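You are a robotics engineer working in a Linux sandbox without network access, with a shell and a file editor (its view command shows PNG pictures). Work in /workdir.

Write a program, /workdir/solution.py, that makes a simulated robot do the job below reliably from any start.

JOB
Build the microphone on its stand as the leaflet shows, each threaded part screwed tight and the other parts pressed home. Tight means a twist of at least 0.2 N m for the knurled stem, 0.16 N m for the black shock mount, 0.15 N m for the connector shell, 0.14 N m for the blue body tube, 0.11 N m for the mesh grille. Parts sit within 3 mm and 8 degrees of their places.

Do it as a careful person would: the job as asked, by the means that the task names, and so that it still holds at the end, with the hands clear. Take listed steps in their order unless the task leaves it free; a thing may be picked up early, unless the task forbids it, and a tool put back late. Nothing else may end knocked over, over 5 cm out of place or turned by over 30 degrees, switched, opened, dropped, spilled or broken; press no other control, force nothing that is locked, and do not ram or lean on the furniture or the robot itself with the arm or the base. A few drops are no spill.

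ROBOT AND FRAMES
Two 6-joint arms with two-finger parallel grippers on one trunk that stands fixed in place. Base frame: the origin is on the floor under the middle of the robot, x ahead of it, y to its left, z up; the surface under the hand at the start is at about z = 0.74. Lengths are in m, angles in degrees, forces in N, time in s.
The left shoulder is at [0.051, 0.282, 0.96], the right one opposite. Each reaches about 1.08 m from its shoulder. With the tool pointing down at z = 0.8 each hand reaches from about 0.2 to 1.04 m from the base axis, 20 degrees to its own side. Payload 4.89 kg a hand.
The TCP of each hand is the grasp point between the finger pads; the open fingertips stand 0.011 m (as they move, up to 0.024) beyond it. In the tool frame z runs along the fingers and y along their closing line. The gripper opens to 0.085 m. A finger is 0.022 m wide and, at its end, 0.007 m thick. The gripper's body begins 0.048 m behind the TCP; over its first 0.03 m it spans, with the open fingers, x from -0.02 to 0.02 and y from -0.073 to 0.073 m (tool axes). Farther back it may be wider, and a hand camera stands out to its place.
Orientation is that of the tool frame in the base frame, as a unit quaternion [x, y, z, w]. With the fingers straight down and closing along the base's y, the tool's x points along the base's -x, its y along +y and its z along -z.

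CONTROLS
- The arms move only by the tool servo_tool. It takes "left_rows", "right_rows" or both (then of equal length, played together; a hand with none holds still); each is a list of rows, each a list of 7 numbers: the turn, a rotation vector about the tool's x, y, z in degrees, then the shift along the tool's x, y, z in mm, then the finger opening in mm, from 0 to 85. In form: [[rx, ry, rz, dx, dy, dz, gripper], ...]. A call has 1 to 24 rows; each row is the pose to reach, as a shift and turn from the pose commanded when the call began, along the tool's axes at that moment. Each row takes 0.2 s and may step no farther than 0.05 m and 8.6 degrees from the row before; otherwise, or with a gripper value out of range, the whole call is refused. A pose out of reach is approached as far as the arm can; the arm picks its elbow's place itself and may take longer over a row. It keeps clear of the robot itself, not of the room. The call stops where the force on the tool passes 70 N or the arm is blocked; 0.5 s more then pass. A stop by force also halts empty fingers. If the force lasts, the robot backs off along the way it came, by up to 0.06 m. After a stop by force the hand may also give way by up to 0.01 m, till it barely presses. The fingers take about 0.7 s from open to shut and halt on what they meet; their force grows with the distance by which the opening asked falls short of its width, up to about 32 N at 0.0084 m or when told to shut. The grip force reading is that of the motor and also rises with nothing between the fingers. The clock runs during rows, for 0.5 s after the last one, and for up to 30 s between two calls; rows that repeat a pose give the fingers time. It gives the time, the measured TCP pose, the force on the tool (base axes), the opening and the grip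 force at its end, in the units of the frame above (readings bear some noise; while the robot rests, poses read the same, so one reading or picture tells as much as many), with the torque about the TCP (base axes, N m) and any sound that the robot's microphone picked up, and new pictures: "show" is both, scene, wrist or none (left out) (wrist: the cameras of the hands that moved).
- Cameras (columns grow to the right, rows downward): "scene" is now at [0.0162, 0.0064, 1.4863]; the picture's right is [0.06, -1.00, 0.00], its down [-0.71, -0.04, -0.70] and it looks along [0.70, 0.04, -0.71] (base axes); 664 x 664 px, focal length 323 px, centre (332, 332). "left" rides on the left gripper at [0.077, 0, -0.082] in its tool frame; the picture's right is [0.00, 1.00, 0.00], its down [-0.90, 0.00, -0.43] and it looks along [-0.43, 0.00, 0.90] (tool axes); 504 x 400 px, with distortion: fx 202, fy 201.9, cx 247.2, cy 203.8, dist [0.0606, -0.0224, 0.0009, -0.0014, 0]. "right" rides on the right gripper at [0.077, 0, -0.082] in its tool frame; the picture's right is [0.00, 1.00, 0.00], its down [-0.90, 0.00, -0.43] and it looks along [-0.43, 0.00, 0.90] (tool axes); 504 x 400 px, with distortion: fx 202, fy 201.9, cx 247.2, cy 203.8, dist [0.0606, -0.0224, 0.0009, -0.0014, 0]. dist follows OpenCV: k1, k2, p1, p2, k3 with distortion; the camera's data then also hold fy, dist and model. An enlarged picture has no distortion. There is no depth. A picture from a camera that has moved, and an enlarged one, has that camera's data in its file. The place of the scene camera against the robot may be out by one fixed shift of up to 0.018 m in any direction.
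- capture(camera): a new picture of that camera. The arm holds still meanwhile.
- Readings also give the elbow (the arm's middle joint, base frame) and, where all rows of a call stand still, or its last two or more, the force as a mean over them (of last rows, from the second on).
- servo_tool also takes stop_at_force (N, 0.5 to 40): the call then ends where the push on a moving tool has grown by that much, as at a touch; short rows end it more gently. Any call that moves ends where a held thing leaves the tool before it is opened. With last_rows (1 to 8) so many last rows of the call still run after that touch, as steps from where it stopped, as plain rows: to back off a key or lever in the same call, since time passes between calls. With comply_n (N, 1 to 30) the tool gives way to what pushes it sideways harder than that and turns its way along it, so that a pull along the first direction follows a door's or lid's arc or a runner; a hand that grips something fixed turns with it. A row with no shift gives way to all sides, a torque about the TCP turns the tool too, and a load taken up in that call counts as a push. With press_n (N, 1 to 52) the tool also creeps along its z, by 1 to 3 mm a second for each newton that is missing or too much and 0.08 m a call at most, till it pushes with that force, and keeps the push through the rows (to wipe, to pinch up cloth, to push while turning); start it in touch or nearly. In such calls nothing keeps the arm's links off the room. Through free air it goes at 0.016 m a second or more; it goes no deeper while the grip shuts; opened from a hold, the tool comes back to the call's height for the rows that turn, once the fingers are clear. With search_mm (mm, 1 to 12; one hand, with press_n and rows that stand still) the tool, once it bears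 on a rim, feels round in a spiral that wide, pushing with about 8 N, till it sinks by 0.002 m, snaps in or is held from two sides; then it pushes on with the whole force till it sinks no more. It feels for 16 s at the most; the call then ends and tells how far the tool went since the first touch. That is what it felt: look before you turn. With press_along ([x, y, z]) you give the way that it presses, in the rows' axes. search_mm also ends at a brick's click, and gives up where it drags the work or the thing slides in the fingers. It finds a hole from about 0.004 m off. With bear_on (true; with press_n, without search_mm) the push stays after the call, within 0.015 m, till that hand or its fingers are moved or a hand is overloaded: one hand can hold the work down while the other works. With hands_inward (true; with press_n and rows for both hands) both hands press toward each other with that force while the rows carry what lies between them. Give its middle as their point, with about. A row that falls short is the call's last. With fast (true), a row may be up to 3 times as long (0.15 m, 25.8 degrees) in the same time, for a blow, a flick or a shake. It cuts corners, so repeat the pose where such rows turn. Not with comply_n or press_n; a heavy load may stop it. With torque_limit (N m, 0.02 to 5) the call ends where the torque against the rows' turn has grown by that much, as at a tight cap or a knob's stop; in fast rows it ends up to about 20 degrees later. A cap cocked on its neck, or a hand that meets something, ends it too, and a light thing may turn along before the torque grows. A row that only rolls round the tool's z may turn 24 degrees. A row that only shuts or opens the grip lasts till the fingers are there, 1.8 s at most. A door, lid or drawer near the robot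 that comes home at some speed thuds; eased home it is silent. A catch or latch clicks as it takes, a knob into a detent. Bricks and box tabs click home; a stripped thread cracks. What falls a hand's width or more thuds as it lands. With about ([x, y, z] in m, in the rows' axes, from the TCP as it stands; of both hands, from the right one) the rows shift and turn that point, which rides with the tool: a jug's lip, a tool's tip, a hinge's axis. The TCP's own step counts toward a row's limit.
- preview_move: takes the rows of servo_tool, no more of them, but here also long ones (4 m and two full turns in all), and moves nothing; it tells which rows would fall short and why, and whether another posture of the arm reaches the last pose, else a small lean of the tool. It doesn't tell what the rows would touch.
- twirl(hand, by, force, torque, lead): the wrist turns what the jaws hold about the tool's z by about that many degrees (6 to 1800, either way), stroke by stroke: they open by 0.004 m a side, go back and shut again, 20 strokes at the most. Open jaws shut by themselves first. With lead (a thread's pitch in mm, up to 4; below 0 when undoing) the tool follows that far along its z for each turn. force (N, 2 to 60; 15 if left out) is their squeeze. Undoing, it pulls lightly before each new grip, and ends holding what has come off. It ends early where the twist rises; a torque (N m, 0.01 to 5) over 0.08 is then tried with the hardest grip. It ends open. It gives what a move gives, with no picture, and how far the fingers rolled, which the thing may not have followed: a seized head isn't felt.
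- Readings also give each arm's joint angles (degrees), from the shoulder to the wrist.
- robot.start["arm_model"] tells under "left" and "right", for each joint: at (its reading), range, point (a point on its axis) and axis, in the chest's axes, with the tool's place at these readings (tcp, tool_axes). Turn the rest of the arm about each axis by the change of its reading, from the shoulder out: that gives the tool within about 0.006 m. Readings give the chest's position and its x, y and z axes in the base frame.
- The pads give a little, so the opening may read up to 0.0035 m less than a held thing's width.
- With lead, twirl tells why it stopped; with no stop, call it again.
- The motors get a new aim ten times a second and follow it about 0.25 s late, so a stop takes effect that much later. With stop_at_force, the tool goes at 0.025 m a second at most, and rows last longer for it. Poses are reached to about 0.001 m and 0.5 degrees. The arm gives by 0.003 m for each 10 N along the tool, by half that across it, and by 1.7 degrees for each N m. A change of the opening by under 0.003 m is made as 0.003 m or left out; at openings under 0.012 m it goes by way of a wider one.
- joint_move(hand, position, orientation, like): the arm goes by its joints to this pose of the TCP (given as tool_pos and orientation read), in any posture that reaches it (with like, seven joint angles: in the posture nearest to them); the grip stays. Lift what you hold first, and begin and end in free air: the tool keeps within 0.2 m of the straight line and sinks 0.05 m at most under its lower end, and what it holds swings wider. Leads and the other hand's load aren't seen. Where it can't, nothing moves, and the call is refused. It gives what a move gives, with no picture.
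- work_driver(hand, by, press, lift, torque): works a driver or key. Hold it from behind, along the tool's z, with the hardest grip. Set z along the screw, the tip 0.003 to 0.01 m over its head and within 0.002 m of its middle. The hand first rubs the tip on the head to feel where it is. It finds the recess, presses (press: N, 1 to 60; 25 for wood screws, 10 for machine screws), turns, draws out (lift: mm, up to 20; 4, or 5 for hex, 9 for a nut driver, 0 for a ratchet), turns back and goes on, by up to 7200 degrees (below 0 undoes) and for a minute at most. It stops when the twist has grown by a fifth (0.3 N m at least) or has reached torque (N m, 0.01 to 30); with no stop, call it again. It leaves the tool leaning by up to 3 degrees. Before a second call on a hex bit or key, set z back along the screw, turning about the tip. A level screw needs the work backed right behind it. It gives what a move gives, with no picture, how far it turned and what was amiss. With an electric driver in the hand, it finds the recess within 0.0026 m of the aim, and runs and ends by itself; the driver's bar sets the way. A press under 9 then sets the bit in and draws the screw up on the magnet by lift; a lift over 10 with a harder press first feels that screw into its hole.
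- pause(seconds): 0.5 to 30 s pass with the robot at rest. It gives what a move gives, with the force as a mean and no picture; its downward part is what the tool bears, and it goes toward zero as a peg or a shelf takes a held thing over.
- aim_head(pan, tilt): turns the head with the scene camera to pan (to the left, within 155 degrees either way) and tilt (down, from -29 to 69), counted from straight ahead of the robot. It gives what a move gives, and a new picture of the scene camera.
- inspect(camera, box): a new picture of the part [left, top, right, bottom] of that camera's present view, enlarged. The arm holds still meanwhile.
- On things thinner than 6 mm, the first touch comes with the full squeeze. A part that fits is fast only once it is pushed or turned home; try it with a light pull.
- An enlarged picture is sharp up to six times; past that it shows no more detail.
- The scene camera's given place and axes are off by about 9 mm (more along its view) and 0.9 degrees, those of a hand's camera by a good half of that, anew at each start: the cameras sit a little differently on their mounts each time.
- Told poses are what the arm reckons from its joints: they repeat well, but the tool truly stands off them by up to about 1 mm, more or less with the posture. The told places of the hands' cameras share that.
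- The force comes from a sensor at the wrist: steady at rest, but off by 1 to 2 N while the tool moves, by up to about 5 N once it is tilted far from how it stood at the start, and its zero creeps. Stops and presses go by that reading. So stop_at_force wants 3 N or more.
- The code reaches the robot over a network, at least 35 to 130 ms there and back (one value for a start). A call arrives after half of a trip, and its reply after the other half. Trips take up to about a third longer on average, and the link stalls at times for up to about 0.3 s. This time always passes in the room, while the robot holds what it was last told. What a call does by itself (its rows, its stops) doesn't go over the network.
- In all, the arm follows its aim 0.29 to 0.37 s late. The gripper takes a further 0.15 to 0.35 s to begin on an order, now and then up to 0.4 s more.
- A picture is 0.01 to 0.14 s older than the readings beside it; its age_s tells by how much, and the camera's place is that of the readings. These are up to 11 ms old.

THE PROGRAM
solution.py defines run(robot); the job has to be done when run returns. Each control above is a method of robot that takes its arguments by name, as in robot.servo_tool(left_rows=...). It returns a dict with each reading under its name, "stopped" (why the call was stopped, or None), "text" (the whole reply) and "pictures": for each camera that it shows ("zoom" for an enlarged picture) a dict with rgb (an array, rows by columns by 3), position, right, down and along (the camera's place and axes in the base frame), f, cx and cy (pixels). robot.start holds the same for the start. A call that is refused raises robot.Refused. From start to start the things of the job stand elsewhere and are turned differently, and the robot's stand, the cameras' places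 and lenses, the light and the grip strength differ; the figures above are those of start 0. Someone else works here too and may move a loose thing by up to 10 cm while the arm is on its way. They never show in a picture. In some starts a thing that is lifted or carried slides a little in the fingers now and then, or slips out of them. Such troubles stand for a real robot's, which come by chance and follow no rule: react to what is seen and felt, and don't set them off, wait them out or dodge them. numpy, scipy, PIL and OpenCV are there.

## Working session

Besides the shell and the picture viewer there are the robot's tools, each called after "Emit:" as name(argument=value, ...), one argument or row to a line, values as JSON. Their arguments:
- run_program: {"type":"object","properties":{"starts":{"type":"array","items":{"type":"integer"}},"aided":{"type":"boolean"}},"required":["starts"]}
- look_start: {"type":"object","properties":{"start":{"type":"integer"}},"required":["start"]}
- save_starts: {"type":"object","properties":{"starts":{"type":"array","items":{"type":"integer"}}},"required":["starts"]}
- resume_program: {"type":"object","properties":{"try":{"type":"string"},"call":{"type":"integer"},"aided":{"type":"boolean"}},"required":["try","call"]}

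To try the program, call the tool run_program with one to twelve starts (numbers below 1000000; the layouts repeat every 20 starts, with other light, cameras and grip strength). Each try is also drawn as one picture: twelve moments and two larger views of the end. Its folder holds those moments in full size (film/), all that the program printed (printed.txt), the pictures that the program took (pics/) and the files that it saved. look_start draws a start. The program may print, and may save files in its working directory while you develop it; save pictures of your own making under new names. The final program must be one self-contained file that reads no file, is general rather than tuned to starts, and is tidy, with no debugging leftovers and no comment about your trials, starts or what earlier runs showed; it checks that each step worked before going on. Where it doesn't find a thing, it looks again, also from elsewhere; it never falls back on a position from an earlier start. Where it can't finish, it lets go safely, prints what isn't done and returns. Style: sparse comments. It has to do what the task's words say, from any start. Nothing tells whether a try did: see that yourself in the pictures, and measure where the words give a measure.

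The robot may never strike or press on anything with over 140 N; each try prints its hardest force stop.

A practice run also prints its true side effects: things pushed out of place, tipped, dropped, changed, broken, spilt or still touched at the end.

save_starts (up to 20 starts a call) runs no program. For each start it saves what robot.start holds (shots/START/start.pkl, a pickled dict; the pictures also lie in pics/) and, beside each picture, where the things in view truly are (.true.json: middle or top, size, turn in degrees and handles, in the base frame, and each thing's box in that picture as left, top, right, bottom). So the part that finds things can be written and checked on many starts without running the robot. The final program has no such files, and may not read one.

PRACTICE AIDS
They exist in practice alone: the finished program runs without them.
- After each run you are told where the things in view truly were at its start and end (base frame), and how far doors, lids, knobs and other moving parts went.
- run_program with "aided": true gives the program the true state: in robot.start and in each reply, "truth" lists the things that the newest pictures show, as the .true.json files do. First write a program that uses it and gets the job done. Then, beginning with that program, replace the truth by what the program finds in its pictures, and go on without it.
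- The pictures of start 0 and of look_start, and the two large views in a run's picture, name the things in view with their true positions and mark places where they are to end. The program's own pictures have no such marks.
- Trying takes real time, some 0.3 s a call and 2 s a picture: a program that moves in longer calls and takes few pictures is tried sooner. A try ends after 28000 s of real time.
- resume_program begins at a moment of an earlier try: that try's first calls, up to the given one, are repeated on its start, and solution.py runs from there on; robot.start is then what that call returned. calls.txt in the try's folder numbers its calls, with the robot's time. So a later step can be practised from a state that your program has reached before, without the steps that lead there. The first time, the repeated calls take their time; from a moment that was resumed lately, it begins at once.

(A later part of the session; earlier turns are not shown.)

```bash
cd /workdir; cat src/i_job.py
```

```text
# ---------------------------------------------------------------- the job

SQUEEZE = 0.011
LEAD = 1.0
STROKE = 120


class Job:
    def __init__(self, robot):
        self.world, self.todo = World(robot), list(JOINTS)

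    def do(self):
        self.world.begin()
        while self.todo:
            self.insist(self.todo[0])
            self.todo.pop(0)

    def insist(self, joint):
        for attempt in range(9):
            try:
                if attempt:
                    self.let_go(keep=POP)
                    self.world.survey()
                self.secure()
                return self.build_in(joint)
            except Exception as trouble:
                print(f"{joint.name}: {trouble}")
            if len(self.world.things[joint.name].refuted) > 4:
                raise Trouble(f"the {joint.name} can't be found")
        raise Trouble(f"the {joint.name} would not go in")

    def secure(self):
        """Moves the parts that lie so near the board's edge that they could fall."""
        world = self.world
        for thing in sorted(world.known(), key=world.runway):
            for _ in range(4):
                if not thing.moves and world.runway(thing) < 0.03 and (move := best_move(world, thing)):
                    self.carry_out(move)

    def seat(self, joint, height=None):
        aside = -SOCKET if joint.name == POP else 0
        return self.world.stack.T @ pose(np.array([0, aside, joint.seat if height is None else height]) * MM)

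    def over_seat(self, joint, T):
        """How far a pose of the part lies beside its seat, and above it."""
        offset = pos(T) - pos(self.seat(joint))
        return norm(offset[:2]), offset[2]

    def build_in(self, joint):
        world, part = self.world, self.world.things[joint.name]
        if world.stack.T is None:
            raise Trouble("the foot is nowhere to be seen")
        if hand := next((hand for hand in world.hands if hand.held is part), None):
            world.sight_foot(hand.other)
            hand.other.park()
        else:
            hand, grasp = self.prepare(joint, part)
            self.take(hand, part, grasp)
        beside, above = self.over_seat(joint, hand.pose @ hand.hold)
        snapped = False
        if beside > 3 * MM or above > (joint.inside - joint.seat) * MM:
            self.lift(hand)
            snapped = self.mate(hand, joint)
        sure = self.screw(hand, joint) if joint.twist else self.push_home(hand, joint) or snapped
        if joint.name == POP and not sure:
            self.note_rim(hand, joint)
            if not hand.feel(shifted(hand.aim, EZ * 0.016), 0.7 * MM):
                raise Trouble("the blade did not snap in")
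        self.release(hand, part, self.seat(joint, joint.rest))
        self.verify(hand, joint, part, (4 if sure else 2) * MM)
        world.stack.add(part.name, inv(world.stack.T) @ self.seat(joint))
        del world.things[part.name]

    def prepare(self, joint, part):
        """Gets the part to stand where it can be taken from above; returns the hand and the grasp."""
        world, turned = self.world, not joint.keyed
        for _ in range(24):
            if part.T is None:
                part.T = self.seat(joint, joint.rest)
            hand, grasp = self.from_above(joint, part)
            if hand is None and part.seen_by is None:
                self.sight_part(world.hands_for(part.centre())[0], part)
            elif hand is None:
                self.carry_out(self.next_move(joint, part))
            elif not turned:
                world.sight_foot(hand)
                turned, world.stack.seen_by = True, None
            elif world.stack.seen_by is not hand:
                point = pos(self.seat(joint, joint.rim))
                world.sight_stack(hand, world.look(hand, point, 0.05))
            elif part.seen_by is not hand:
                self.sight_part(hand, part)
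            else:
                return hand, grasp
        raise Trouble(f"the {part.name} can't be got ready")

    def sight_part(self, hand, part):
        if self.world.on_stack(part) or (part.name == POP and part.tilt < 20):
            self.sight_upright(hand, part)
        else:
            self.world.sight(hand, part)

    def sight_upright(self, hand, part):
        """Measures a part that sticks in something."""
        world, others = self.world, self.world.placed(part)
        top = part.hull[:, 2].max()
        radius = min(part.reach, 0.05)
        point = apply(part.T, EZ[None] * max(top - radius, top / 2))[0]
        views = world.look(hand, point, radius + 0.025, 2, 0.05 + min(radius, top / 2), part)
        start, found = part.T, []
        for aside, lean in ((0, FIXED), (8, 3))[not world.on_stack(part):]:
            shifts = np.concatenate([grid(aside * MM, aside * MM, 2 * MM) + EZ * z * MM for z in range(-8, 13, 2)])
            search(views, part, start[None], shifts, 2 * MM, others, grain=int(part.reach / radius * 12))
            for span in (4 * MM, 2 * MM, MM):
                match = fit(views, part, [0.5 + aside / 3] * 2 + [3, lean, lean, 3], span, others)
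            found.append((np.mean(match) + 0.1 * (aside == 0), part.T))
        match, part.T = max(found, key=lambda find: find[0])
        if match < 0.3:
            part.lose()
        part.seen_by = hand

    def top_grasps(self, part):
        ignore = (self.world.stack,) * bool(self.world.on_stack(part))
        for hand in self.world.hands_for(part.centre(), part.seen_by):
            yield from ((hand, grasp) for grasp in feasible(hand, part, seating_grasps(part), ignore))

    def from_above(self, joint, part):
        """A hand and an upright grasp that serve both to take the part and to set it in."""
        seats = part.T[None] if self.world.on_stack(part) and joint.twist else None
        return next(((hand, grasp) for hand, grasp in self.top_grasps(part)
                     if self.seat_for(hand, joint, inv(grasp.T), seats) is not None), (None, None))

    def next_move(self, joint, part):
        """The next move toward building a part in: of the part itself, or of another that is in the way."""
        world, move = self.world, None
        if any(self.top_grasps(part)):
            move = clearing_move(world, pos(self.seat(joint)), part)
        move = move or freeing_move(world, part)
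        if move is None:
            raise Trouble(f"no hand can get at the {part.name}")
        return move

    def seat_for(self, hand, joint, hold, seats=None):
        """The part's seat, turned so that the hand has the most room there."""
        if seats is None:
            seats = self.seat(joint) @ pose(R=turn(EZ, np.arange(0, 360, 180.0 if joint.keyed else 15.0)))
        tools, ignore = seats @ inv(hold), (self.world.things[joint.name], self.world.stack)[:1 + (joint.name != POP)]
        moves = [shifted(tools, EZ * rise) for rise in (0, 0.04, 0.09)]
        moves += [tools @ pose(R=turn(EZ, roll)) for roll in range(20, STROKE + 21, 30) if joint.twist]
        held, hand.held = hand.held, None
        room = np.min([hand.clearance(T, min(joint.width * MM + 0.02, WIDEST), ignore) for T in moves], axis=0)
        room[np.abs(hand.chain.inverse(moves[-1])[0] - hand.chain.inverse(tools)[0]).max(axis=-1) > 180] = 0
        hand.held = held
        costs = hand.effort(tools) + hand.distrust(tools) - 200 * np.minimum(room, 0.012)
        return seats[np.where(room > 0, costs, np.inf).argmin()] if room.max() > 0 else None

    def take(self, hand, part, grasp):
        T = part.T @ grasp.T
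        hand.travel(T @ pose([0, 0, -APPROACH]), grasp.opening)
        hand.settle(hand.aim)
        part.seen_by = None
        if hand.feel(T, 4 * MM) and gap(hand.pose, T)[0] > 2.5 * MM:
            hand.fail(f"something is in the way of the fingers at the {part.name}")
        hand.rest()
        hold = squared(inv(hand.pose) @ part.T, inv(grasp.T), part)
        hand.grip(grasp.width - SQUEEZE)
        if not -6 * MM < hand.width - grasp.width < 2.5 * MM:
            hand.fail(f"the fingers did not get hold of the {part.name}")
        view, T = self.hold_view(hand, part, hold), hand.pose @ hold
        shifts = np.outer(np.arange(-14, 15) * MM, unit(np.cross(axis_of(hand.pose, 1), EZ)))
        scores = rate(view, part, T[None], shifts, MM, view.blockers + self.world.placed(part), 16)[0]
        if scores.max() > scores[norm(shifts) < 3.5 * MM].max() + 0.15:
            raise Trouble(f"the {part.name} has moved")
        hand.held, hand.hold, part.T = part, hold, None
        hand.imprint, hand.down = view.imprint(part, T), -EZ @ rot(hand.pose)

    def lift(self, hand):
        if hand.feel(shifted(hand.aim, EZ * 0.03), 3 * MM, 12):
            hand.fail(f"the {hand.held.name} doesn't come free")

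    @staticmethod
    def hold_view(hand, part, hold):
        return hand.picture(part.centre(hand.pose @ hold), min(part.reach + 0.015, 0.06))

    def check_hold(self, hand, touched=False):
        """Takes note if the part has slid in the fingers, or turned after a touch; tells by what angle it turned."""
        if len(hand.imprint[0]) < 30 or (hand.held.name == POP and by_the_ring(hand.hold)):
            return 0
        view, down = self.hold_view(hand, hand.held, hand.hold), -EZ @ rot(hand.pose)
        ways = unit(np.linspace(hand.down, down, 1 + 2 * (angle_between(hand.down, down) > 15)) * [1, 0, 1])
        slides = (np.arange(-10 if touched else -2, 41)[:, None, None] * 0.4 * MM * ways).reshape(-1, 3)
        angles = 2.4 * np.sinh(np.linspace(-3, 3, 41)) if touched else np.zeros(1)
        pads = pose([0, 0, fingertip(hand.width) - 0.01])
        turned = pads @ pose(R=turn(EY, angles)) @ inv(pads) @ hand.hold
        scores = np.array([view.likeness(hand.imprint, hand.pose @ shifted(T, slides)) for T in turned])
        scores -= 0.05 * np.tanh(2 * np.abs(angles))[:, None] + 0.002 * np.abs(angles)[:, None]
        scores -= 0.03 * np.tanh(norm(slides) / MM) + 0.003 * norm(slides) / MM
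        i, j = np.unravel_index(scores.argmax(), scores.shape)
        hand.hold, hand.down = shifted(turned[i], slides[j]), down
        if not touched:
            hand.imprint = view.imprint(hand.held, hand.pose @ hand.hold)
        return abs(angles[i])

    def check_stack(self, hand):
        """Makes sure, with the part over it, that the stand hasn't been moved."""
        stack, T = self.world.stack, self.world.stack.T
        view = hand.picture(pos(T) + EZ * 0.03, 0.11)
        others = self.world.placed(stack) + hand.held.placed(hand.pose @ hand.hold)
        before = fit([view], stack, [FIXED] * 6, MM, others)[0]
        search([view], stack, T[None], grid(0.03, 0.03, 2 * MM), 2 * MM, others, grain=30)
        match = fit([view], stack, [3, 3, FIXED, FIXED, FIXED, 1], 3 * MM, others)[0]
        moved, stack.T = gap(stack.T, T)[0], T
        if max(before, match) < 0.2 or (moved > 2.5 * MM and match > before + 0.08):
            raise Trouble("the stand has been moved")

    def carry_out(self, move):
        """Moves a thing as planned, or first has a close look at it, after which the plan may change."""
        hand, thing = move.hand, move.thing
        if thing.seen_by is not hand:
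            return self.world.sight(hand, thing)
        thing.moves += abs(thing.tilt - angle_between(axis_of(move.goal), EZ)) < 45
        self.take(hand, thing, move.grasp)
        self.lift(hand)
        self.put_down(hand, move.goal)

    def put_down(self, hand, goal):
        hand.travel(shifted(goal @ inv(hand.hold), EZ * 0.025))
        self.check_hold(hand)
        T = goal @ inv(hand.hold)
        hand.line(shifted(T, EZ * 0.02))
        if not hand.feel(shifted(T, EZ * 3 * MM), 3 * MM):
            hand.feel(shifted(T, -EZ * 4 * MM), 0.7 * MM, 4)
        self.release(hand, hand.held, goal)

    def release(self, hand, part, T):
        hand.held = None
        hand.grip(max(hand.opening, hand.width + 0.012 * (hand.opening < hand.width - MM)))
        hand.rest(0.8)
        part.T, part.seen_by = T, None
        hand.line(hand.aim @ pose([0, 0, -APPROACH]), 0.008)

    def mate(self, hand, joint):
        """Brings the held part over its seat and feels for the way in: touch, rise, shift a little, touch again.

        Tells whether the part has snapped home already."""
        seat = self.seat_for(hand, joint, hand.hold)
        if seat is None:
            raise Trouble("the hand has no room over the stand")
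        rim, depth = shifted(seat, EZ * (joint.rim - joint.seat) * MM), (joint.rim - joint.inside) * MM

        def over(offset):
            return shifted(rim @ inv(hand.hold), offset)

        def where():
            return pos(hand.pose @ hand.hold) - pos(rim)

        def check():
            nonlocal doubt
            if joint.name == POP and -3 * MM < where()[2] < 0.02:
                self.note_rim(hand, joint, doubt)
                doubt = -EZ
            elif self.check_hold(hand, touched=True) > 3:
                raise Trouble("the part has turned in the fingers")

        doubt = -EZ
        if joint.name == POP:
            doubt = self.see_blade(hand, over(EZ * 0.025), -axis_of(self.world.stack.T, 1))
            hand.travel(over(EZ * 0.025))
        else:
            hand.travel(over(EZ * (BOARD + self.world.stack.hull[:, 2].max() - pos(rim)[2] + 0.02)))
            self.check_stack(hand)
            self.check_hold(hand)
        if hand.feel(over(EZ * 0.014), 4 * MM):
            check()
            raise Trouble("the part met something above its place")
        hand.settle(over(EZ * 0.012))
        hand.rest()
        bias, field = where() * [1, 1, 0], grid(4 * MM, 4 * MM, 0.1 * MM)
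        belief = 1 / (1 + (norm(field) / (0.8 * MM)) ** 2) ** 2
        hand.feel(over(EZ * 3 * MM - bias), 2 * MM)
        for count in range(45):
            if where()[2] > (4.5 if count == 0 else 1.2) * MM or (count == 1 and joint.name == POP):
                check()
            if where()[2] > 4.5 * MM:
                raise Trouble("the part met something above its place")
            guess = field[ndimage.gaussian_filter(belief.reshape(81, 81), 3).argmax()]
            T = over(guess - bias + EZ * (1.5 * MM + max(where()[2], 0) * (count > 0)))
            hand.servo([shifted(hand.aim, EZ * max(0, pos(T)[2] - pos(hand.aim)[2])),
                        shifted(T, np.array([1.5, -1.5, 1]) * MM), T])
            hand.touch(-EZ * (where()[2] + depth + 1.5 * MM), 0.3 * MM, 3.5)
            landed = where()
            if landed[2] > -depth and joint.nudge and hand.press(joint.nudge * (1 + count / 40)):
                return True
            if where()[2] < -depth:
                check()
            if where()[2] < -depth:
                return False
            bias += (landed - guess) * [1, 1, 0] / (count + 2)
            away = norm((field - landed)[:, :2]) / MM
            belief *= 1 - 0.9 / (1 + np.exp(np.minimum((away - 0.4) / 0.05, 50)))
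            if landed[2] < -2.2 * MM:
                belief *= 0.1 + np.exp(-(away / 0.7) ** 2)
        hand.fail("the part found no way in")

    def see_blade(self, hand, T, outward):
        """Measures the far end of the pop screen against the foot, from a pose beside it.

        Returns the line along which its place is still in doubt."""
        poses = shifted(T, 0.075 * turn(EZ, np.array([0, 40, -40, 80, -80])) @ outward)
        hand.travel(poses[np.minimum(hand.clearance(poses), 0.015).argmax()])
        self.check_stack(hand)
        self.check_hold(hand)
        stack, held = self.world.stack, hand.pose @ hand.hold
        blade, foot = Thing("blade"), Thing("foot")
        others = stack.placed()[len(foot.pieces):] + hand.held.placed(held)[len(blade.pieces):]
        roll = FIXED if by_the_ring(hand.hold) else 6
        for thing, start, point, radius, play, spin in ((blade, held, pos(held) + EZ * 0.02, 0.03, 6, roll),
                                                        (foot, stack.T, pos(stack.T) + 0.05 * outward, 0.07, 2, FIXED)):
            views, starts = [hand.picture(point, radius)], start @ pose(R=turn(EZ, np.arange(-3, 4) * spin))
            search(views, thing, starts, grid(play * MM, play * MM, MM), MM, others, grain=50)
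            for span in (2 * MM, MM):
                match = fit(views, thing, [play, play, FIXED, FIXED, FIXED, spin], span, others)[0]
            thing.T = thing.T if match > 0.3 else start
        hand.hold = inv(hand.pose) @ shifted(blade.T, pos(stack.T) - pos(foot.T))
        hand.imprint = (apply(inv(hand.pose @ hand.hold) @ held, hand.imprint[0]), *hand.imprint[1:])
        return -EZ if blade.T is held else pos(blade.T) - pos(hand.pose @ CAMERA)

    def note_rim(self, hand, joint, way=-EZ):
        """Shifts the pop screen's reckoned place in the hand along a line, so that its blade bears on the socket."""
        held = hand.pose @ hand.hold
        above = pos(held)[2] - pos(self.seat(joint, joint.rim))[2]
        hand.hold = inv(hand.pose) @ shifted(held, -above * way / way[2])

    def above_seat(self, hand, joint):
        return self.over_seat(joint, hand.pose @ hand.hold)[1]

    def push_home(self, hand, joint):
        """Tells whether the part was heard to snap in."""
        hand.feel(shifted(hand.aim, -EZ * max(self.above_seat(hand, joint) + MM, MM)), MM)
        snapped = hand.heard("snap")
        for force in (joint.push, joint.push + 8):
            snapped |= hand.press(force, 10)
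            if snapped or self.above_seat(hand, joint) < 0.5 * MM:
                break
        return snapped

    def screw(self, hand, joint):
        """Runs the thread down and tightens it; tells whether it took as many turns as it should."""
        hand.feel(shifted(hand.aim, -EZ * max(self.above_seat(hand, joint) - MM, MM)), 0.7 * MM, 4)
        slid = pos(hand.hold)[2] - joint.tips * MM - fingertip(joint.width * MM)
        part, start, hand.held, turned, firm = hand.held, rot(hand.pose), None, 0, 0
        part.T = self.seat(joint, joint.rest)
        for stroke in range(7):
            rolled, resisted = hand.twirl(STROKE, LEAD)
            self.roll_back(hand, start, max(slid, 0) * (stroke == 0))
            turned += rolled
            if resisted:
                break
        for _ in range(20):
            # A quick stroke springs back from the thread's end, so the last strokes are slow ones.
            slow = resisted
            rolled, resisted = self.stroke(hand, joint, *((1, joint.twist) if slow else (4, 0.16)))
            turned += rolled
            firm = firm + (1 + slow) * resisted if slow or resisted else 0
            if slow and firm >= 4:
                return turned > 800
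        raise Trouble("the thread did not get tight")

    @staticmethod
    def roll_back(hand, R, sink=0.0):
        T = pose(pos(hand.aim) - EZ * sink, R)
        hand.servo(between(hand.aim, T, int(gap(hand.aim, T)[1] / 8) + 1))

    def stroke(self, hand, joint, step, torque):
        """Turns with the hardest grip; returns the angle turned and whether the torque was reached."""
        start, opening = rot(hand.aim), hand.opening
        hand.grip(joint.width * MM - SQUEEZE)
        reached = hand.servo(hand.aim @ pose(R=turn(EZ, np.arange(1, 25.0) * step)), torque_limit=torque)
        rolled = norm(rotvec(start.T @ rot(hand.aim)))
        hand.grip(opening)
        self.roll_back(hand, start)
        return rolled, reached

    def verify(self, hand, joint, part, tolerance):
        part.T = self.seat(joint)
        self.sight_upright(hand, part)
        beside, above = self.over_seat(joint, part.T)
        if beside > 3 * MM or not -4 * MM < above < tolerance or part.tilt > 5:
            raise Trouble(f"it sits {beside / MM:.1f} mm beside and {above / MM:.1f} mm above its place")
        self.world.stack.seen_by = None

    def let_go(self, keep=None):
        """Puts down what a hand holds and gets the fingers clear."""
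        for hand in self.world.hands:
            if hand.held is None:
                if gap(hand.aim, hand.home)[0] > 0.01 and hand.clearance(hand.aim[None])[0] < 0.01:
                    hand.grip(hand.width + 0.008)
                    hand.feel(hand.aim @ pose([0, 0, -APPROACH]), 4 * MM, 10)
            elif hand.feel(shifted(hand.aim, EZ * 0.03), 3 * MM, 12):
                self.release(hand, hand.held, hand.pose @ hand.hold)
            elif hand.held.name != keep:
                self.put_down(hand, self.resting_place(hand))

    def resting_place(self, hand):
        part, grasp = hand.held, Grasp(inv(hand.hold), hand.width, hand.width + 0.012, 0)
        if part.name == POP and by_the_ring(hand.hold):
            return self.world.holder()
        part.T, hand.held = hand.pose @ hand.hold, None
        moves = [plan_move(hand, part, [grasp], *goals_for(self.world, part, tilt))
                 for tilt in [0] * (part.name != POP) + list(STANCES[part.name])]
        hand.held, part.T = part, None
        if not any(moves):
            raise Trouble(f"there is no place to put the {part.name} down")
        return next(filter(None, moves)).goal


def by_the_ring(hold):
    """Whether the pop screen is held by its ring's faces rather than by its stick."""
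    return abs(hold[1, 1]) > 0.7


def squared(hold, planned, part):
    """The part's pose in the hand once the pads have centred it."""
    if len(GRIPS[part.name]) and GRIPS[part.name][0][0] is None and abs(axis_of(planned)[1]) < 0.5:
        R = swing(axis_of(hold), axis_of(hold) * [1, 0, 1]) @ rot(hold)
    else:
        line = EY @ rot(planned)
        R = swing(rot(hold) @ line, EY) @ rot(hold)
    contact = apply(inv(planned), np.array([[0, 0, fingertip(0.03) - 0.008]]))[0]
    p = apply(hold, contact[None])[0] * [1, 0, 1]
    return pose(p - R @ contact, R)


def run(robot):
    job = Job(robot)
    try:
        job.do()
    except Exception as trouble:
        print(f"Stopped: {trouble}. Not built in: {', '.join(joint.name for joint in job.todo)}.")
    try:
        job.let_go()
        for hand in job.world.hands:
            hand.park()
    except Exception as trouble:
        print(f"The hands are not clear: {trouble}.")
```

```bash
cd /workdir; cat src/a_geom.py src/b_arm.py src/c_shapes.py src/d_parts.py
```

```text
"""Builds the studio microphone on its stand, step by step as its leaflet shows."""
import time
from collections import namedtuple
from functools import cached_property

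import cv2
import numpy as np
from scipy import ndimage
from scipy.spatial.transform import Rotation

MM = 0.001
EX, EY, EZ = np.eye(3)
DOWN = np.diag([-1.0, 1.0, -1.0])


class Trouble(Exception):
    """A step went wrong and may be tried again."""


# ---------------------------------------------------------------- geometry

def unit(v):
    v = np.asarray(v, float)
    return v / np.maximum(np.linalg.norm(v, axis=-1, keepdims=True), 1e-12)


def norm(v):
    return np.linalg.norm(v, axis=-1)


def turn(axis, degrees):
    return Rotation.from_rotvec(np.multiply.outer(np.radians(degrees), axis)).as_matrix()


def rotvec(R):
    return Rotation.from_matrix(R).as_rotvec(degrees=True)


def wrap(degrees, period=360.0):
    return (degrees + period / 2) % period - period / 2


def heading(v):
    return np.degrees(np.arctan2(v[..., 1], v[..., 0]))


def angle_between(a, b):
    return np.degrees(np.arccos(np.clip(np.sum(unit(a) * unit(b), axis=-1), -1, 1)))


def pose(p=(0, 0, 0), R=np.eye(3)):
    p, R = np.asarray(p, float), np.asarray(R, float)
    T = np.zeros(np.broadcast_shapes(p.shape[:-1], R.shape[:-2]) + (4, 4))
    T[..., :3, :3], T[..., :3, 3], T[..., 3, 3] = R, p, 1
    return T


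def pos(T):
    return T[..., :3, 3]


def rot(T):
    return T[..., :3, :3]


def axis_of(T, i=2):
    return T[..., :3, i]


def inv(T):
    Rt = np.swapaxes(rot(T), -1, -2)
    return pose(-(Rt @ pos(T)[..., None])[..., 0], Rt)


def apply(T, points):
    return points @ np.swapaxes(rot(T), -1, -2) + pos(T)[..., None, :]


def shifted(T, by):
    return pose(pos(T) + by, rot(T))


def twist(x):
    """The pose for a shift x[:3] and a rotation vector x[3:], in radians."""
    return pose(x[:3], Rotation.from_rotvec(x[3:]).as_matrix())


def swing(a, b):
    """The least rotation that takes direction a to direction b."""
    n = np.cross(a, b)
    if norm(n) < 1e-9:
        n = np.cross(a, EX if abs(unit(a)[0]) < 0.9 else EY)
    return turn(unit(n), angle_between(a, b))


def between(A, B, n):
    """n poses on the straight way from A to B, the last one being B."""
    s = np.arange(1, n + 1)[:, None] / n
    w = np.radians(rotvec(rot(A).T @ rot(B)))
    return pose(pos(A) + s * (pos(B) - pos(A)), rot(A) @ Rotation.from_rotvec(s * w).as_matrix())


def gap(A, B):
    """Distance and angle between poses."""
    trace = np.sum(rot(A) * rot(B), axis=(-1, -2))
    return norm(pos(A) - pos(B)), np.degrees(np.arccos(np.clip((trace - 1) / 2, -1, 1)))


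class Solid:
    """An obstacle: a box (three half sizes) or a cylinder along its z (radius, half height)."""

    def __init__(self, T, half):
        self.T, self.half = T, np.asarray(half, float)

    def distance(self, points):
        q = np.abs((points - pos(self.T)) @ rot(self.T))
        if len(self.half) == 2:
            q = np.stack([np.hypot(q[..., 0], q[..., 1]), q[..., 2]], axis=-1)
        q = q - self.half
        return norm(np.maximum(q, 0)) + np.minimum(q.max(axis=-1), 0)

    def at(self, T):
        return Solid(T @ self.T, self.half)
# ---------------------------------------------------------------- the robot's body

CAMERA = pose([0.077, 0, -0.082], turn(EY, -25.45) @ turn(EZ, 90))
WIDEST = 0.085
PARKED = np.array([0.38, 0.4, 1.33])
HAND_OUTLINE = np.array([(0, 0, 0, 30), (0, 40, -5, 28), (0, -40, -5, 28), (0, 45, -60, 42), (0, -45, -60, 42),
                         (0, 0, -105, 62), (0, 0, -170, 48), (82, 0, -101, 28)]) * MM


def fingertip(opening):
    """How far the fingertips stand beyond the TCP."""
    return np.sqrt(0.057 ** 2 - (opening / 2 - 0.0058) ** 2) - 0.0327


def ball_row(a, b, radius, count):
    return [(*(np.array(a) + s * np.subtract(b, a)), radius) for s in np.linspace(0, 1, count)]


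def finger_corners(opening):
    return np.array([(x, side * (opening / 2 + y), fingertip(opening))
                     for x in (-11 * MM, 11 * MM) for y in (0, 7.5 * MM) for side in (-1, 1)])


def finger_pieces(opening):
    half, tip = opening / 2 / MM, fingertip(opening) / MM
    return [Box("black", (26, 18, 70), (0, side * (half + 8), tip - 34)) for side in (-1, 1)]


def finger_balls(opening):
    half, tip, balls = opening / 2 / MM, fingertip(opening) / MM, []
    for side in (-1, 1):
        for x in (-7.5, 0, 7.5):
            balls += ball_row((x, side * (half + 3.7), tip - 3.7), (x, side * (half + 3.7), tip - 34), 3.7, 6)
        for x in (-3.5, 3.5):
            balls += ball_row((x, side * (half + 9), tip - 11), (x, side * (half + 9), tip - 34), 5, 4)
    return np.array(balls) * MM


def hand_balls(opening):
    half, tip, balls = opening / 2 / MM, fingertip(opening) / MM, []
    for side in (-1, 1):
        for x in (-7, 7):
            balls += ball_row((x, side * (half + 8), tip - 45), (x, side * (half + 22), tip - 51), 10, 2)
            balls += ball_row((x, side * (half + 22), tip - 51), (x, side * 61, -80), 11, 4)[1:]
        for x in (-10, 10):
            balls += ball_row((x, side * (half + 7), tip - 48), (x, side * 14, -78), 10, 4)
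        balls += ball_row((0, side * 12, -68), (0, side * 22, -88), 22, 2)
    balls += ball_row((0, 0, -128), (0, 0, -190), 43, 4)
    balls += [(82, 0, -101, 26), (55, 0, -113, 14), (-42, 0, -97, 22), (-42, 0, -112, 22)]
    return np.array(balls) * MM


class Chain:
    """Kinematics of one arm with its elbow up; the right arm is the mirror image of the left."""

    def __init__(self, model, chest):
        point, axis = np.array(model["point"]), np.array(model["axis"])
        self.mirror = np.array([1, np.sign(point[0, 1]), 1])
        self.base = (point[0] + chest) * self.mirror
        self.limits = np.delete(np.array(model["range"]), 2, axis=0)
        across = axis[1]
        flat = lambda v: norm(v - across * (v @ across))
        self.upper, self.fore = flat(point[3] - point[1]), flat(point[4] - point[3])
        self.offset = abs((point[5] - point[0]) @ across)
        self.link = abs((point[6] - point[5]) @ axis[5])
        self.tool = abs((np.array(model["tcp"]) - point[5]) @ axis[6])

    def inverse(self, T):
        """Joint angles for poses, and how far they stay from limits and singularities, in degrees."""
        x, z = axis_of(T, 0) * self.mirror, axis_of(T) * self.mirror
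        w = pos(T) * self.mirror - self.tool * z - self.base
        r = np.maximum(norm(w[..., :2]), self.offset + 1e-6)
        pan = np.arctan2(w[..., 1], w[..., 0]) + np.arcsin(self.offset / r)
        e, n = self._plane(pan)
        dip = np.arctan2(-np.sum(z * e, -1), -z[..., 2])
        link = e * np.cos(dip)[..., None] - EZ * np.sin(dip)[..., None]
        w = w - self.link * link
        out, up = np.sum(w * e, -1), w[..., 2]
        bend = (out ** 2 + up ** 2 - self.upper ** 2 - self.fore ** 2) / (2 * self.upper * self.fore)
        elbow = np.arccos(np.clip(bend, -1, 1))
        lift = np.arctan2(out, up) - np.arctan2(self.fore * np.sin(elbow), self.upper + self.fore * np.cos(elbow))
        q = np.degrees(np.stack([
            -pan, lift, elbow, lift + elbow - dip, np.arccos(np.clip(-np.sum(z * n, -1), -1, 1)),
            np.arctan2(np.sum(x * np.cross(z, link), -1), -np.sum(x * link, -1))], axis=-1))
        slack = np.minimum(q - self.limits[:, 0], self.limits[:, 1] - q).min(axis=-1)
        for room in (q[..., 2] - 12, 157.5 - q[..., 2], q[..., 4] - 10, 145 - q[..., 4], (r - 0.2) * 500):
            slack = np.minimum(slack, room)
        return q, slack

    @staticmethod
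    def _plane(pan):
        c, s, o = np.cos(pan), np.sin(pan), np.zeros_like(pan)
        return np.stack([c, s, o], -1), np.stack([-s, c, o], -1)

    def _joints(self, q):
        a = np.radians(q)[..., None]
        e, n = self._plane(-a[..., 0, 0])
        lift, fore = a[..., 1, :], a[..., 1, :] + a[..., 2, :]
        dip = fore - a[..., 3, :]
        elbow = self.base + self.upper * (e * np.sin(lift) + EZ * np.cos(lift))
        wrist = elbow + self.fore * (e * np.sin(fore) + EZ * np.cos(fore))
        link = e * np.cos(dip) - EZ * np.sin(dip)
        z = -(e * np.sin(dip) + EZ * np.cos(dip)) * np.sin(a[..., 4, :]) - n * np.cos(a[..., 4, :])
        x = -link * np.cos(a[..., 5, :]) + np.cross(z, link) * np.sin(a[..., 5, :])
        return n, elbow, wrist, link, z, x

    def forward(self, q):
        n, _, wrist, link, z, x = self._joints(q)
        p = wrist - self.offset * n + self.link * link + self.tool * z
        x, z = x * self.mirror, z * self.mirror
        return pose(p * self.mirror, np.stack([x, np.cross(z, x), z], axis=-1))

    def balls(self, q):
        """Centres and radii of balls that cover the arm's links."""
        n, elbow, wrist, link, z, _ = self._joints(q)
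        corner = wrist - self.offset * n
        head = corner + self.link * link
        rods = [(self.base - 0.138 * n, elbow - 0.138 * n, 0.07, 7), (elbow - 0.16 * n, elbow, 0.07, 3),
                (elbow, wrist, 0.052, 11), (wrist + 0.025 * n, corner, 0.054, 5),
                (corner - 0.025 * link, head, 0.052, 4), (head - 0.025 * z, head + 0.04 * z, 0.052, 3)]
        centres = [a + s * (b - a) for a, b, _, count in rods for s in np.linspace(0, 1, count)]
        return np.stack(centres, axis=-2) * self.mirror, np.repeat([r[2] for r in rods], [r[3] for r in rods])
# ---------------------------------------------------------------- what things look like

class Lathe:
    """A turned piece, given by the diameters and heights of its profile in mm."""

    def __init__(self, colour, *profile, T=np.eye(4)):
        self.colour, self.T = colour, T
        self.r, self.z = (np.array(profile, float) * [0.5 * MM, MM]).T
        self.flat = np.diff(self.z) == 0
        self.slope = np.diff(self.r) / np.where(self.flat, 1, np.diff(self.z))
        self.middle = np.array([0, 0, (self.z.min() + self.z.max()) / 2])
        self.reach = np.hypot(self.r.max(), np.ptp(self.z) / 2)

    def hit(self, eye, rays):
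        """The multiple of each ray at which it first meets the piece."""
        r0, r1, z0, z1, k = self.r[:-1], self.r[1:], self.z[:-1], self.z[1:], self.slope
        dz, dd, de = rays[:, 2:], np.sum(rays[:, :2] ** 2, 1, keepdims=True), rays[:, :2] @ eye[:2, None]
        a, b = r0 + k * (eye[2] - z0), k * dz
        A, B, C = dd - b * b, de - a * b, eye[:2] @ eye[:2] - a * a
        with np.errstate(all="ignore"):
            t = (z0 - eye[2]) / dz
            rho = np.sqrt(eye[:2] @ eye[:2] + 2 * t * de + t * t * dd)
            best = np.where(self.flat & (t > 0) & ((rho - r0) * (rho - r1) <= 0), t, np.inf)
            for sign in (-1, 1):
                t = (-B + sign * np.sqrt(B * B - A * C)) / A
                z = eye[2] + t * dz
                best = np.where(~self.flat & (t > 0) & (t < best) & ((z - z0) * (z - z1) <= 0), t, best)
        return best.min(axis=1)

    def edges(self, eye, spacing):
        """Points on the rims and the outline, with the direction of the edge at each."""
        out = []
        for r, z in sorted(set(zip(self.r, self.z))):
            n = max(8, int(2 * np.pi * r / spacing))
            ring = turn(EZ, np.arange(n) * 360 / n)
            if r > 0:
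                out.append(np.hstack([ring[:, :, 0] * r + EZ * z, ring[:, :, 1]]))
        for i in np.flatnonzero(~self.flat):
            c = (self.r[i] + self.slope[i] * (eye[2] - self.z[i])) / max(norm(eye[:2]), 1e-9)
            for sign in (-1, 1) if abs(c) < 1 else ():
                way = turn(EZ, heading(eye) + sign * np.degrees(np.arccos(c)))[:, 0]
                out.append(segment(*(way * self.r[j] + EZ * self.z[j] for j in (i, i + 1)), spacing))
        return np.vstack(out)

    def solids(self):
        rims = [(self.r[i:i + 2].max(), *self.z[i:i + 2]) for i in np.flatnonzero(np.diff(self.z) > 0)]
        return [Solid(pose([0, 0, (low + high) / 2]), [r, (high - low) / 2])
                for r, low, high in rims or [(self.r.max(), self.z[0] - MM, self.z[0] + MM)]]

    def hull(self):
        ring = turn(EZ, np.arange(0, 360, 15))[:, :, 0]
        return (ring[:, None] * self.r[:, None] + EZ * self.z[:, None]).reshape(-1, 3)


class Box:
    """A block, given by its size and its middle in mm."""

    def __init__(self, colour, size, middle=(0, 0, 0), T=np.eye(4)):
        self.colour, self.T = colour, T
        self.half, self.middle = np.array(size) * MM / 2, np.array(middle) * MM
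        self.reach = norm(self.half)

    def hit(self, eye, rays):
        with np.errstate(all="ignore"):
            a, b = ((self.middle + sign * self.half - eye) / rays for sign in (-1, 1))
        near, far = np.minimum(a, b).max(axis=1), np.maximum(a, b).min(axis=1)
        return np.where((near <= far) & (near > 0), near, np.inf)

    def edges(self, eye, spacing):
        corners = self.hull()
        return np.vstack([segment(corners[i], corners[i | bit], spacing)
                          for i in range(8) for bit in (1, 2, 4) if not i & bit])

    def solids(self):
        return [Solid(pose(self.middle), self.half)]

    def hull(self):
        return self.middle + self.half * [(x, y, z) for x in (-1, 1) for y in (-1, 1) for z in (-1, 1)]


class Line:
    """An upright line on a cylinder, given by its diameter, bearing and ends in mm."""

    def __init__(self, diameter, bearing, *heights):
        self.ends = [turn(EZ, bearing) @ [diameter / 2 * MM, 0, z * MM] for z in heights]

    def edges(self, eye, spacing):
        return segment(*self.ends, spacing)


def segment(a, b, spacing):
    n = int(norm(b - a) / spacing + 0.3)
    s = (np.arange(n)[:, None] + 0.5) / max(n, 1)
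    return np.hstack([a + s * (b - a), np.tile(unit(b - a), (n, 1))])


def rod(colour, diameter, bottom, top, x=0, y=0):
    return Lathe(colour, (0, bottom), (diameter, bottom), (diameter, top), (0, top), T=pose([x * MM, y * MM, 0]))


def facing(z):
    """The frame of a disc that stands on edge at a height in mm, with its faces along y."""
    return pose([0, 0, z * MM], turn(EX, -90))


def slotted(colour, size, slot, middle):
    """Four walls round an upright slot."""
    (a, b, h), (c, d), (x, y, z) = size, slot, middle
    return ([Box(colour, (a, (b - d) / 2, h), (x, y + s * (b + d) / 4, z)) for s in (-1, 1)]
            + [Box(colour, ((a - c) / 2, d, h), (x + s * (a + c) / 4, y, z)) for s in (-1, 1)])


def first_hit(placed, eye, rays):
    """For rays from an eye, the multiple at which each first meets one of the placed pieces, and which."""
    best, which = np.full(len(rays), np.inf), np.full(len(rays), -1)
    ways = unit(rays)
    for i, (piece, T) in enumerate(placed):
        to = pos(T) + rot(T) @ piece.middle - eye
        near = np.flatnonzero(to @ to - (ways @ to) ** 2 < piece.reach ** 2)
        if len(near):
            t = piece.hit((eye - pos(T)) @ rot(T), rays[near] @ rot(T))
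            which[near[t < best[near]]] = i
            best[near] = np.minimum(best[near], t)
    return best, which
# ---------------------------------------------------------------- the things of the job

TABLE = 0.74
BOARD = TABLE + 0.012
BOARD_HALF = np.array([0.4, 0.265])
HOLDER = np.array([300, -190])
SOCKET = 62
POP = "pop screen"
LEAFLET = pose([0, 0.141, 0.134], turn(EX, -30))

# Heights of the part's bottom over the board in mm: when home, when set on loosely, when it has surely entered,
# and when it misses and meets the rim. Then the grasp from above: closing line, width and fingertip height in mm.
# Then the push that gets it to enter and the one that gets it home (N), or the twist that makes it tight (N m).
Joint = namedtuple("Joint", "name seat rest inside rim line width tips nudge push twist keyed", defaults=(0, 0, 0, False))
JOINTS = [
    Joint("damper", 21, 21, 38, 41, None, 42, 1.8, nudge=8, push=14),
    Joint("stem", 30.5, 33.5, 38, 41, None, 26, 7, twist=0.42),
    Joint("mount", 58.7, 61.7, 65, 68, None, 55, 21, twist=0.45),
    Joint("shell", 74, 77, 86, 89, None, 48, 16, twist=0.5),
    Joint("transformer", 109.3, 117, 114, 117, None, 34, 3, nudge=20, push=26, keyed=True),
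    Joint("circuit board", 125.7, 133, 130, 133, EY, 2, 35, nudge=20, push=26, keyed=True),
    Joint("tube", 102, 105, 106.8, 108.5, None, 47.8, 58, twist=0.36),
    Joint("deck", 183, 184.5, 186.5, 188.5, None, 22, 9.8, push=26),
    Joint("capsule", 203, 211, 208, 211, EY, 9, 18, nudge=13, push=20, keyed=True),
    Joint("grille", 181.5, 184.5, 187.2, 192.3, None, 50.3, 45, twist=0.3),
    Joint(POP, 23, 24.5, 32, 36.4, EY, 11.6, 228, push=20, keyed=True),
]

# Mean and spread of red over blue, green over both, and brightness, as logarithms against the board's mat.
COLOURS = {
    "mat": ((0, 0, -0.05), (0.14, 0.05, 0.3)), "shade": ((-0.25, 0.06, -0.55), (0.16, 0.05, 0.3)),
    "wood": ((0.7, 0.02, 0), (0.2, 0.05, 0.35)),
    "black": ((-0.08, 0.08, -1.5), (0.22, 0.12, 0.5)), "dark": ((0, 0.14, -1.0), (0.22, 0.07, 0.45)),
    "steel": ((0.1, 0.05, -0.5), (0.33, 0.07, 0.45)), "cream": ((0.45, 0, 0.3), (0.22, 0.06, 0.4)),
    "gold": ((1.25, 0.29, -0.8), (0.45, 0.11, 0.5)), "copper": ((1.55, 0.06, -0.6), (0.5, 0.08, 0.45)),
    "red": ((1.5, -0.5, -0.7), (0.4, 0.12, 0.5)), "green": ((-0.1, 0.7, -0.7), (0.3, 0.22, 0.4)),
    "blue": ((-1.1, 0.06, -0.9), (0.3, 0.12, 0.35)),
}

PIECES = {
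    "bench": [Box("mat", (794, 524, 1), (0, 0, -0.5)), Box("cream", (421, 3, 297), T=LEAFLET),
              Box("black", (24, 14, 15), (*HOLDER, 7.5)), rod("wood", 9, 0, 11, -270, -164),
              rod("wood", 6, 0, 10, 150, -15), rod("wood", 4, 0, 10, 142, -185), rod("wood", 4, 0, 10, 158, -185)],
    "foot": [Lathe("dark", (0, 0), (164, 0), (164, 15), (154, 21), (0, 21)), rod("steel", 8.7, 21, 41),
             *slotted("dark", (24, 16, 15.2), (15, 6.6), (0, -SOCKET, 28.6))],
    "damper": [Lathe("red", (11.2, 0), (42, 0), (42, 9.2), (11.2, 9.2), (11.2, 0))],
    "stem": [Lathe("glittering", (0, 12), (10.5, 12), (10.5, 0), (26, 0), (26, 27), (24.2, 28), (0, 28)),
             rod("glittering", 9.3, 28, 38)],
    "mount": [Lathe("black", (0, 12), (55, 12), (55, 30.4), (49.5, 30.4), (49.5, 14.4), (0, 14.4)),
              Lathe("steel", (79, 10.5), (90.5, 10.5)), rod("black", 24, 0, 12)],
    "shell": [Lathe("steel", (0, 0), (48, 0), (48, 26.7), (45.7, 27.9), (0, 27.9)),
              Lathe("gold", (40.2, 27.9), (38.2, 35), (6, 35), (6, 42.8), (0, 42.8))],
    "transformer": [rod("copper", 34, 0, 15.4), *(rod("gold", 4, 15.4, 24.5, x) for x in (-8, 8))],
    "circuit board": [Box("dark", (28, 11, 10), (0, 0, 5)), Box("green", (30, 2, 39), (0, 0, 29.5)),
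                      *(Box("red", (8.5, 3.5, 11), (7 * s, 2.75 * s, 20)) for s in (-1, 1)),
                      *(Box("dark", (9, 1.5, 8), (-6 * s, 1.75 * s, 20)) for s in (-1, 1))],
    "tube": [Lathe("blue", (41, 79), (41, 0), (47.8, 0), (47.8, 79), (43.7, 79)),
             Lathe("gold", (43.7, 79), (43.7, 86.8), (41, 86.8), (41, 79))],
    "deck": [Lathe("cream", (0, 0), (40.3, 0), (40.3, 6), (44, 6), (44, 8.2), (22, 8.2), (22, 19.2), (0, 19.2)),
             rod("gold", 5.8, 19.2, 27)],
    "capsule": [rod("black", 14, 0, 11), Lathe("gold", (0, -4.5), (32, -4.5), (32, 4.5), (0, 4.5), T=facing(26)),
                *(Lathe("cream", (21.5, y), (26.5, y), T=facing(26)) for y in (-4.8, 4.8))],
    "grille": [Lathe("glittering", (0, 70), (46, 70), (46, 0), (50.5, 0), (50.5, 13.6), (50.2, 71.5), (0, 71.5))],
    "blade": [Box("steel", (14, 5, 14), (0, 0, 7)), Box("black", (21, 12, 14), (0, 0, 21)), rod("black", 9.5, 28, 162)],
}
PIECES[POP] = PIECES["blade"] + [Lathe("black", (76, -5.8), (87.5, -5.8), (87.5, 5.8), (76, 5.8), (76, -5.8), T=facing(204)),
                                 Lathe("steel", (0, 0), (76, 0), T=facing(204))]

# Lines that help to tell a part, but are too dense to measure by.
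MARKS = {"grille": [Lathe("steel", (50.4, z)) for z in np.arange(17, 70, 6.8)],
         "stem": [Line(26.2, angle, 2, 26) for angle in range(0, 360, 24)]}

# Parts that mirror their surroundings show less plainly than others, by so much.
FAINT = {"stem": 0.2}

# For parts that look much the same end for end: the height of the body's middle, and edges of the upper end alone.
ENDS = {"stem": (14, [rod("steel", 9.5, 30, 38)]), "grille": (35.75, [Lathe("steel", (50.4, z)) for z in range(60, 70)])}

# The angles from upright at which a part can rest (about its x; below zero, about its y), the likeliest first.
STANCES = {
    "foot": (0,), POP: (90, 98, 82, 74, 66, 58, 48, 38, 28),
    "damper": (0, 90), "tube": (90, 0, 180), "transformer": (0, 90, 149),
    "deck": (0, 134), "shell": (0, 90, 151), "circuit board": (92, 76, 0), "capsule": (95, 0, -75), "mount": (0, 180),
    "grille": (90, 0, 180), "stem": (90, 0),
}
```

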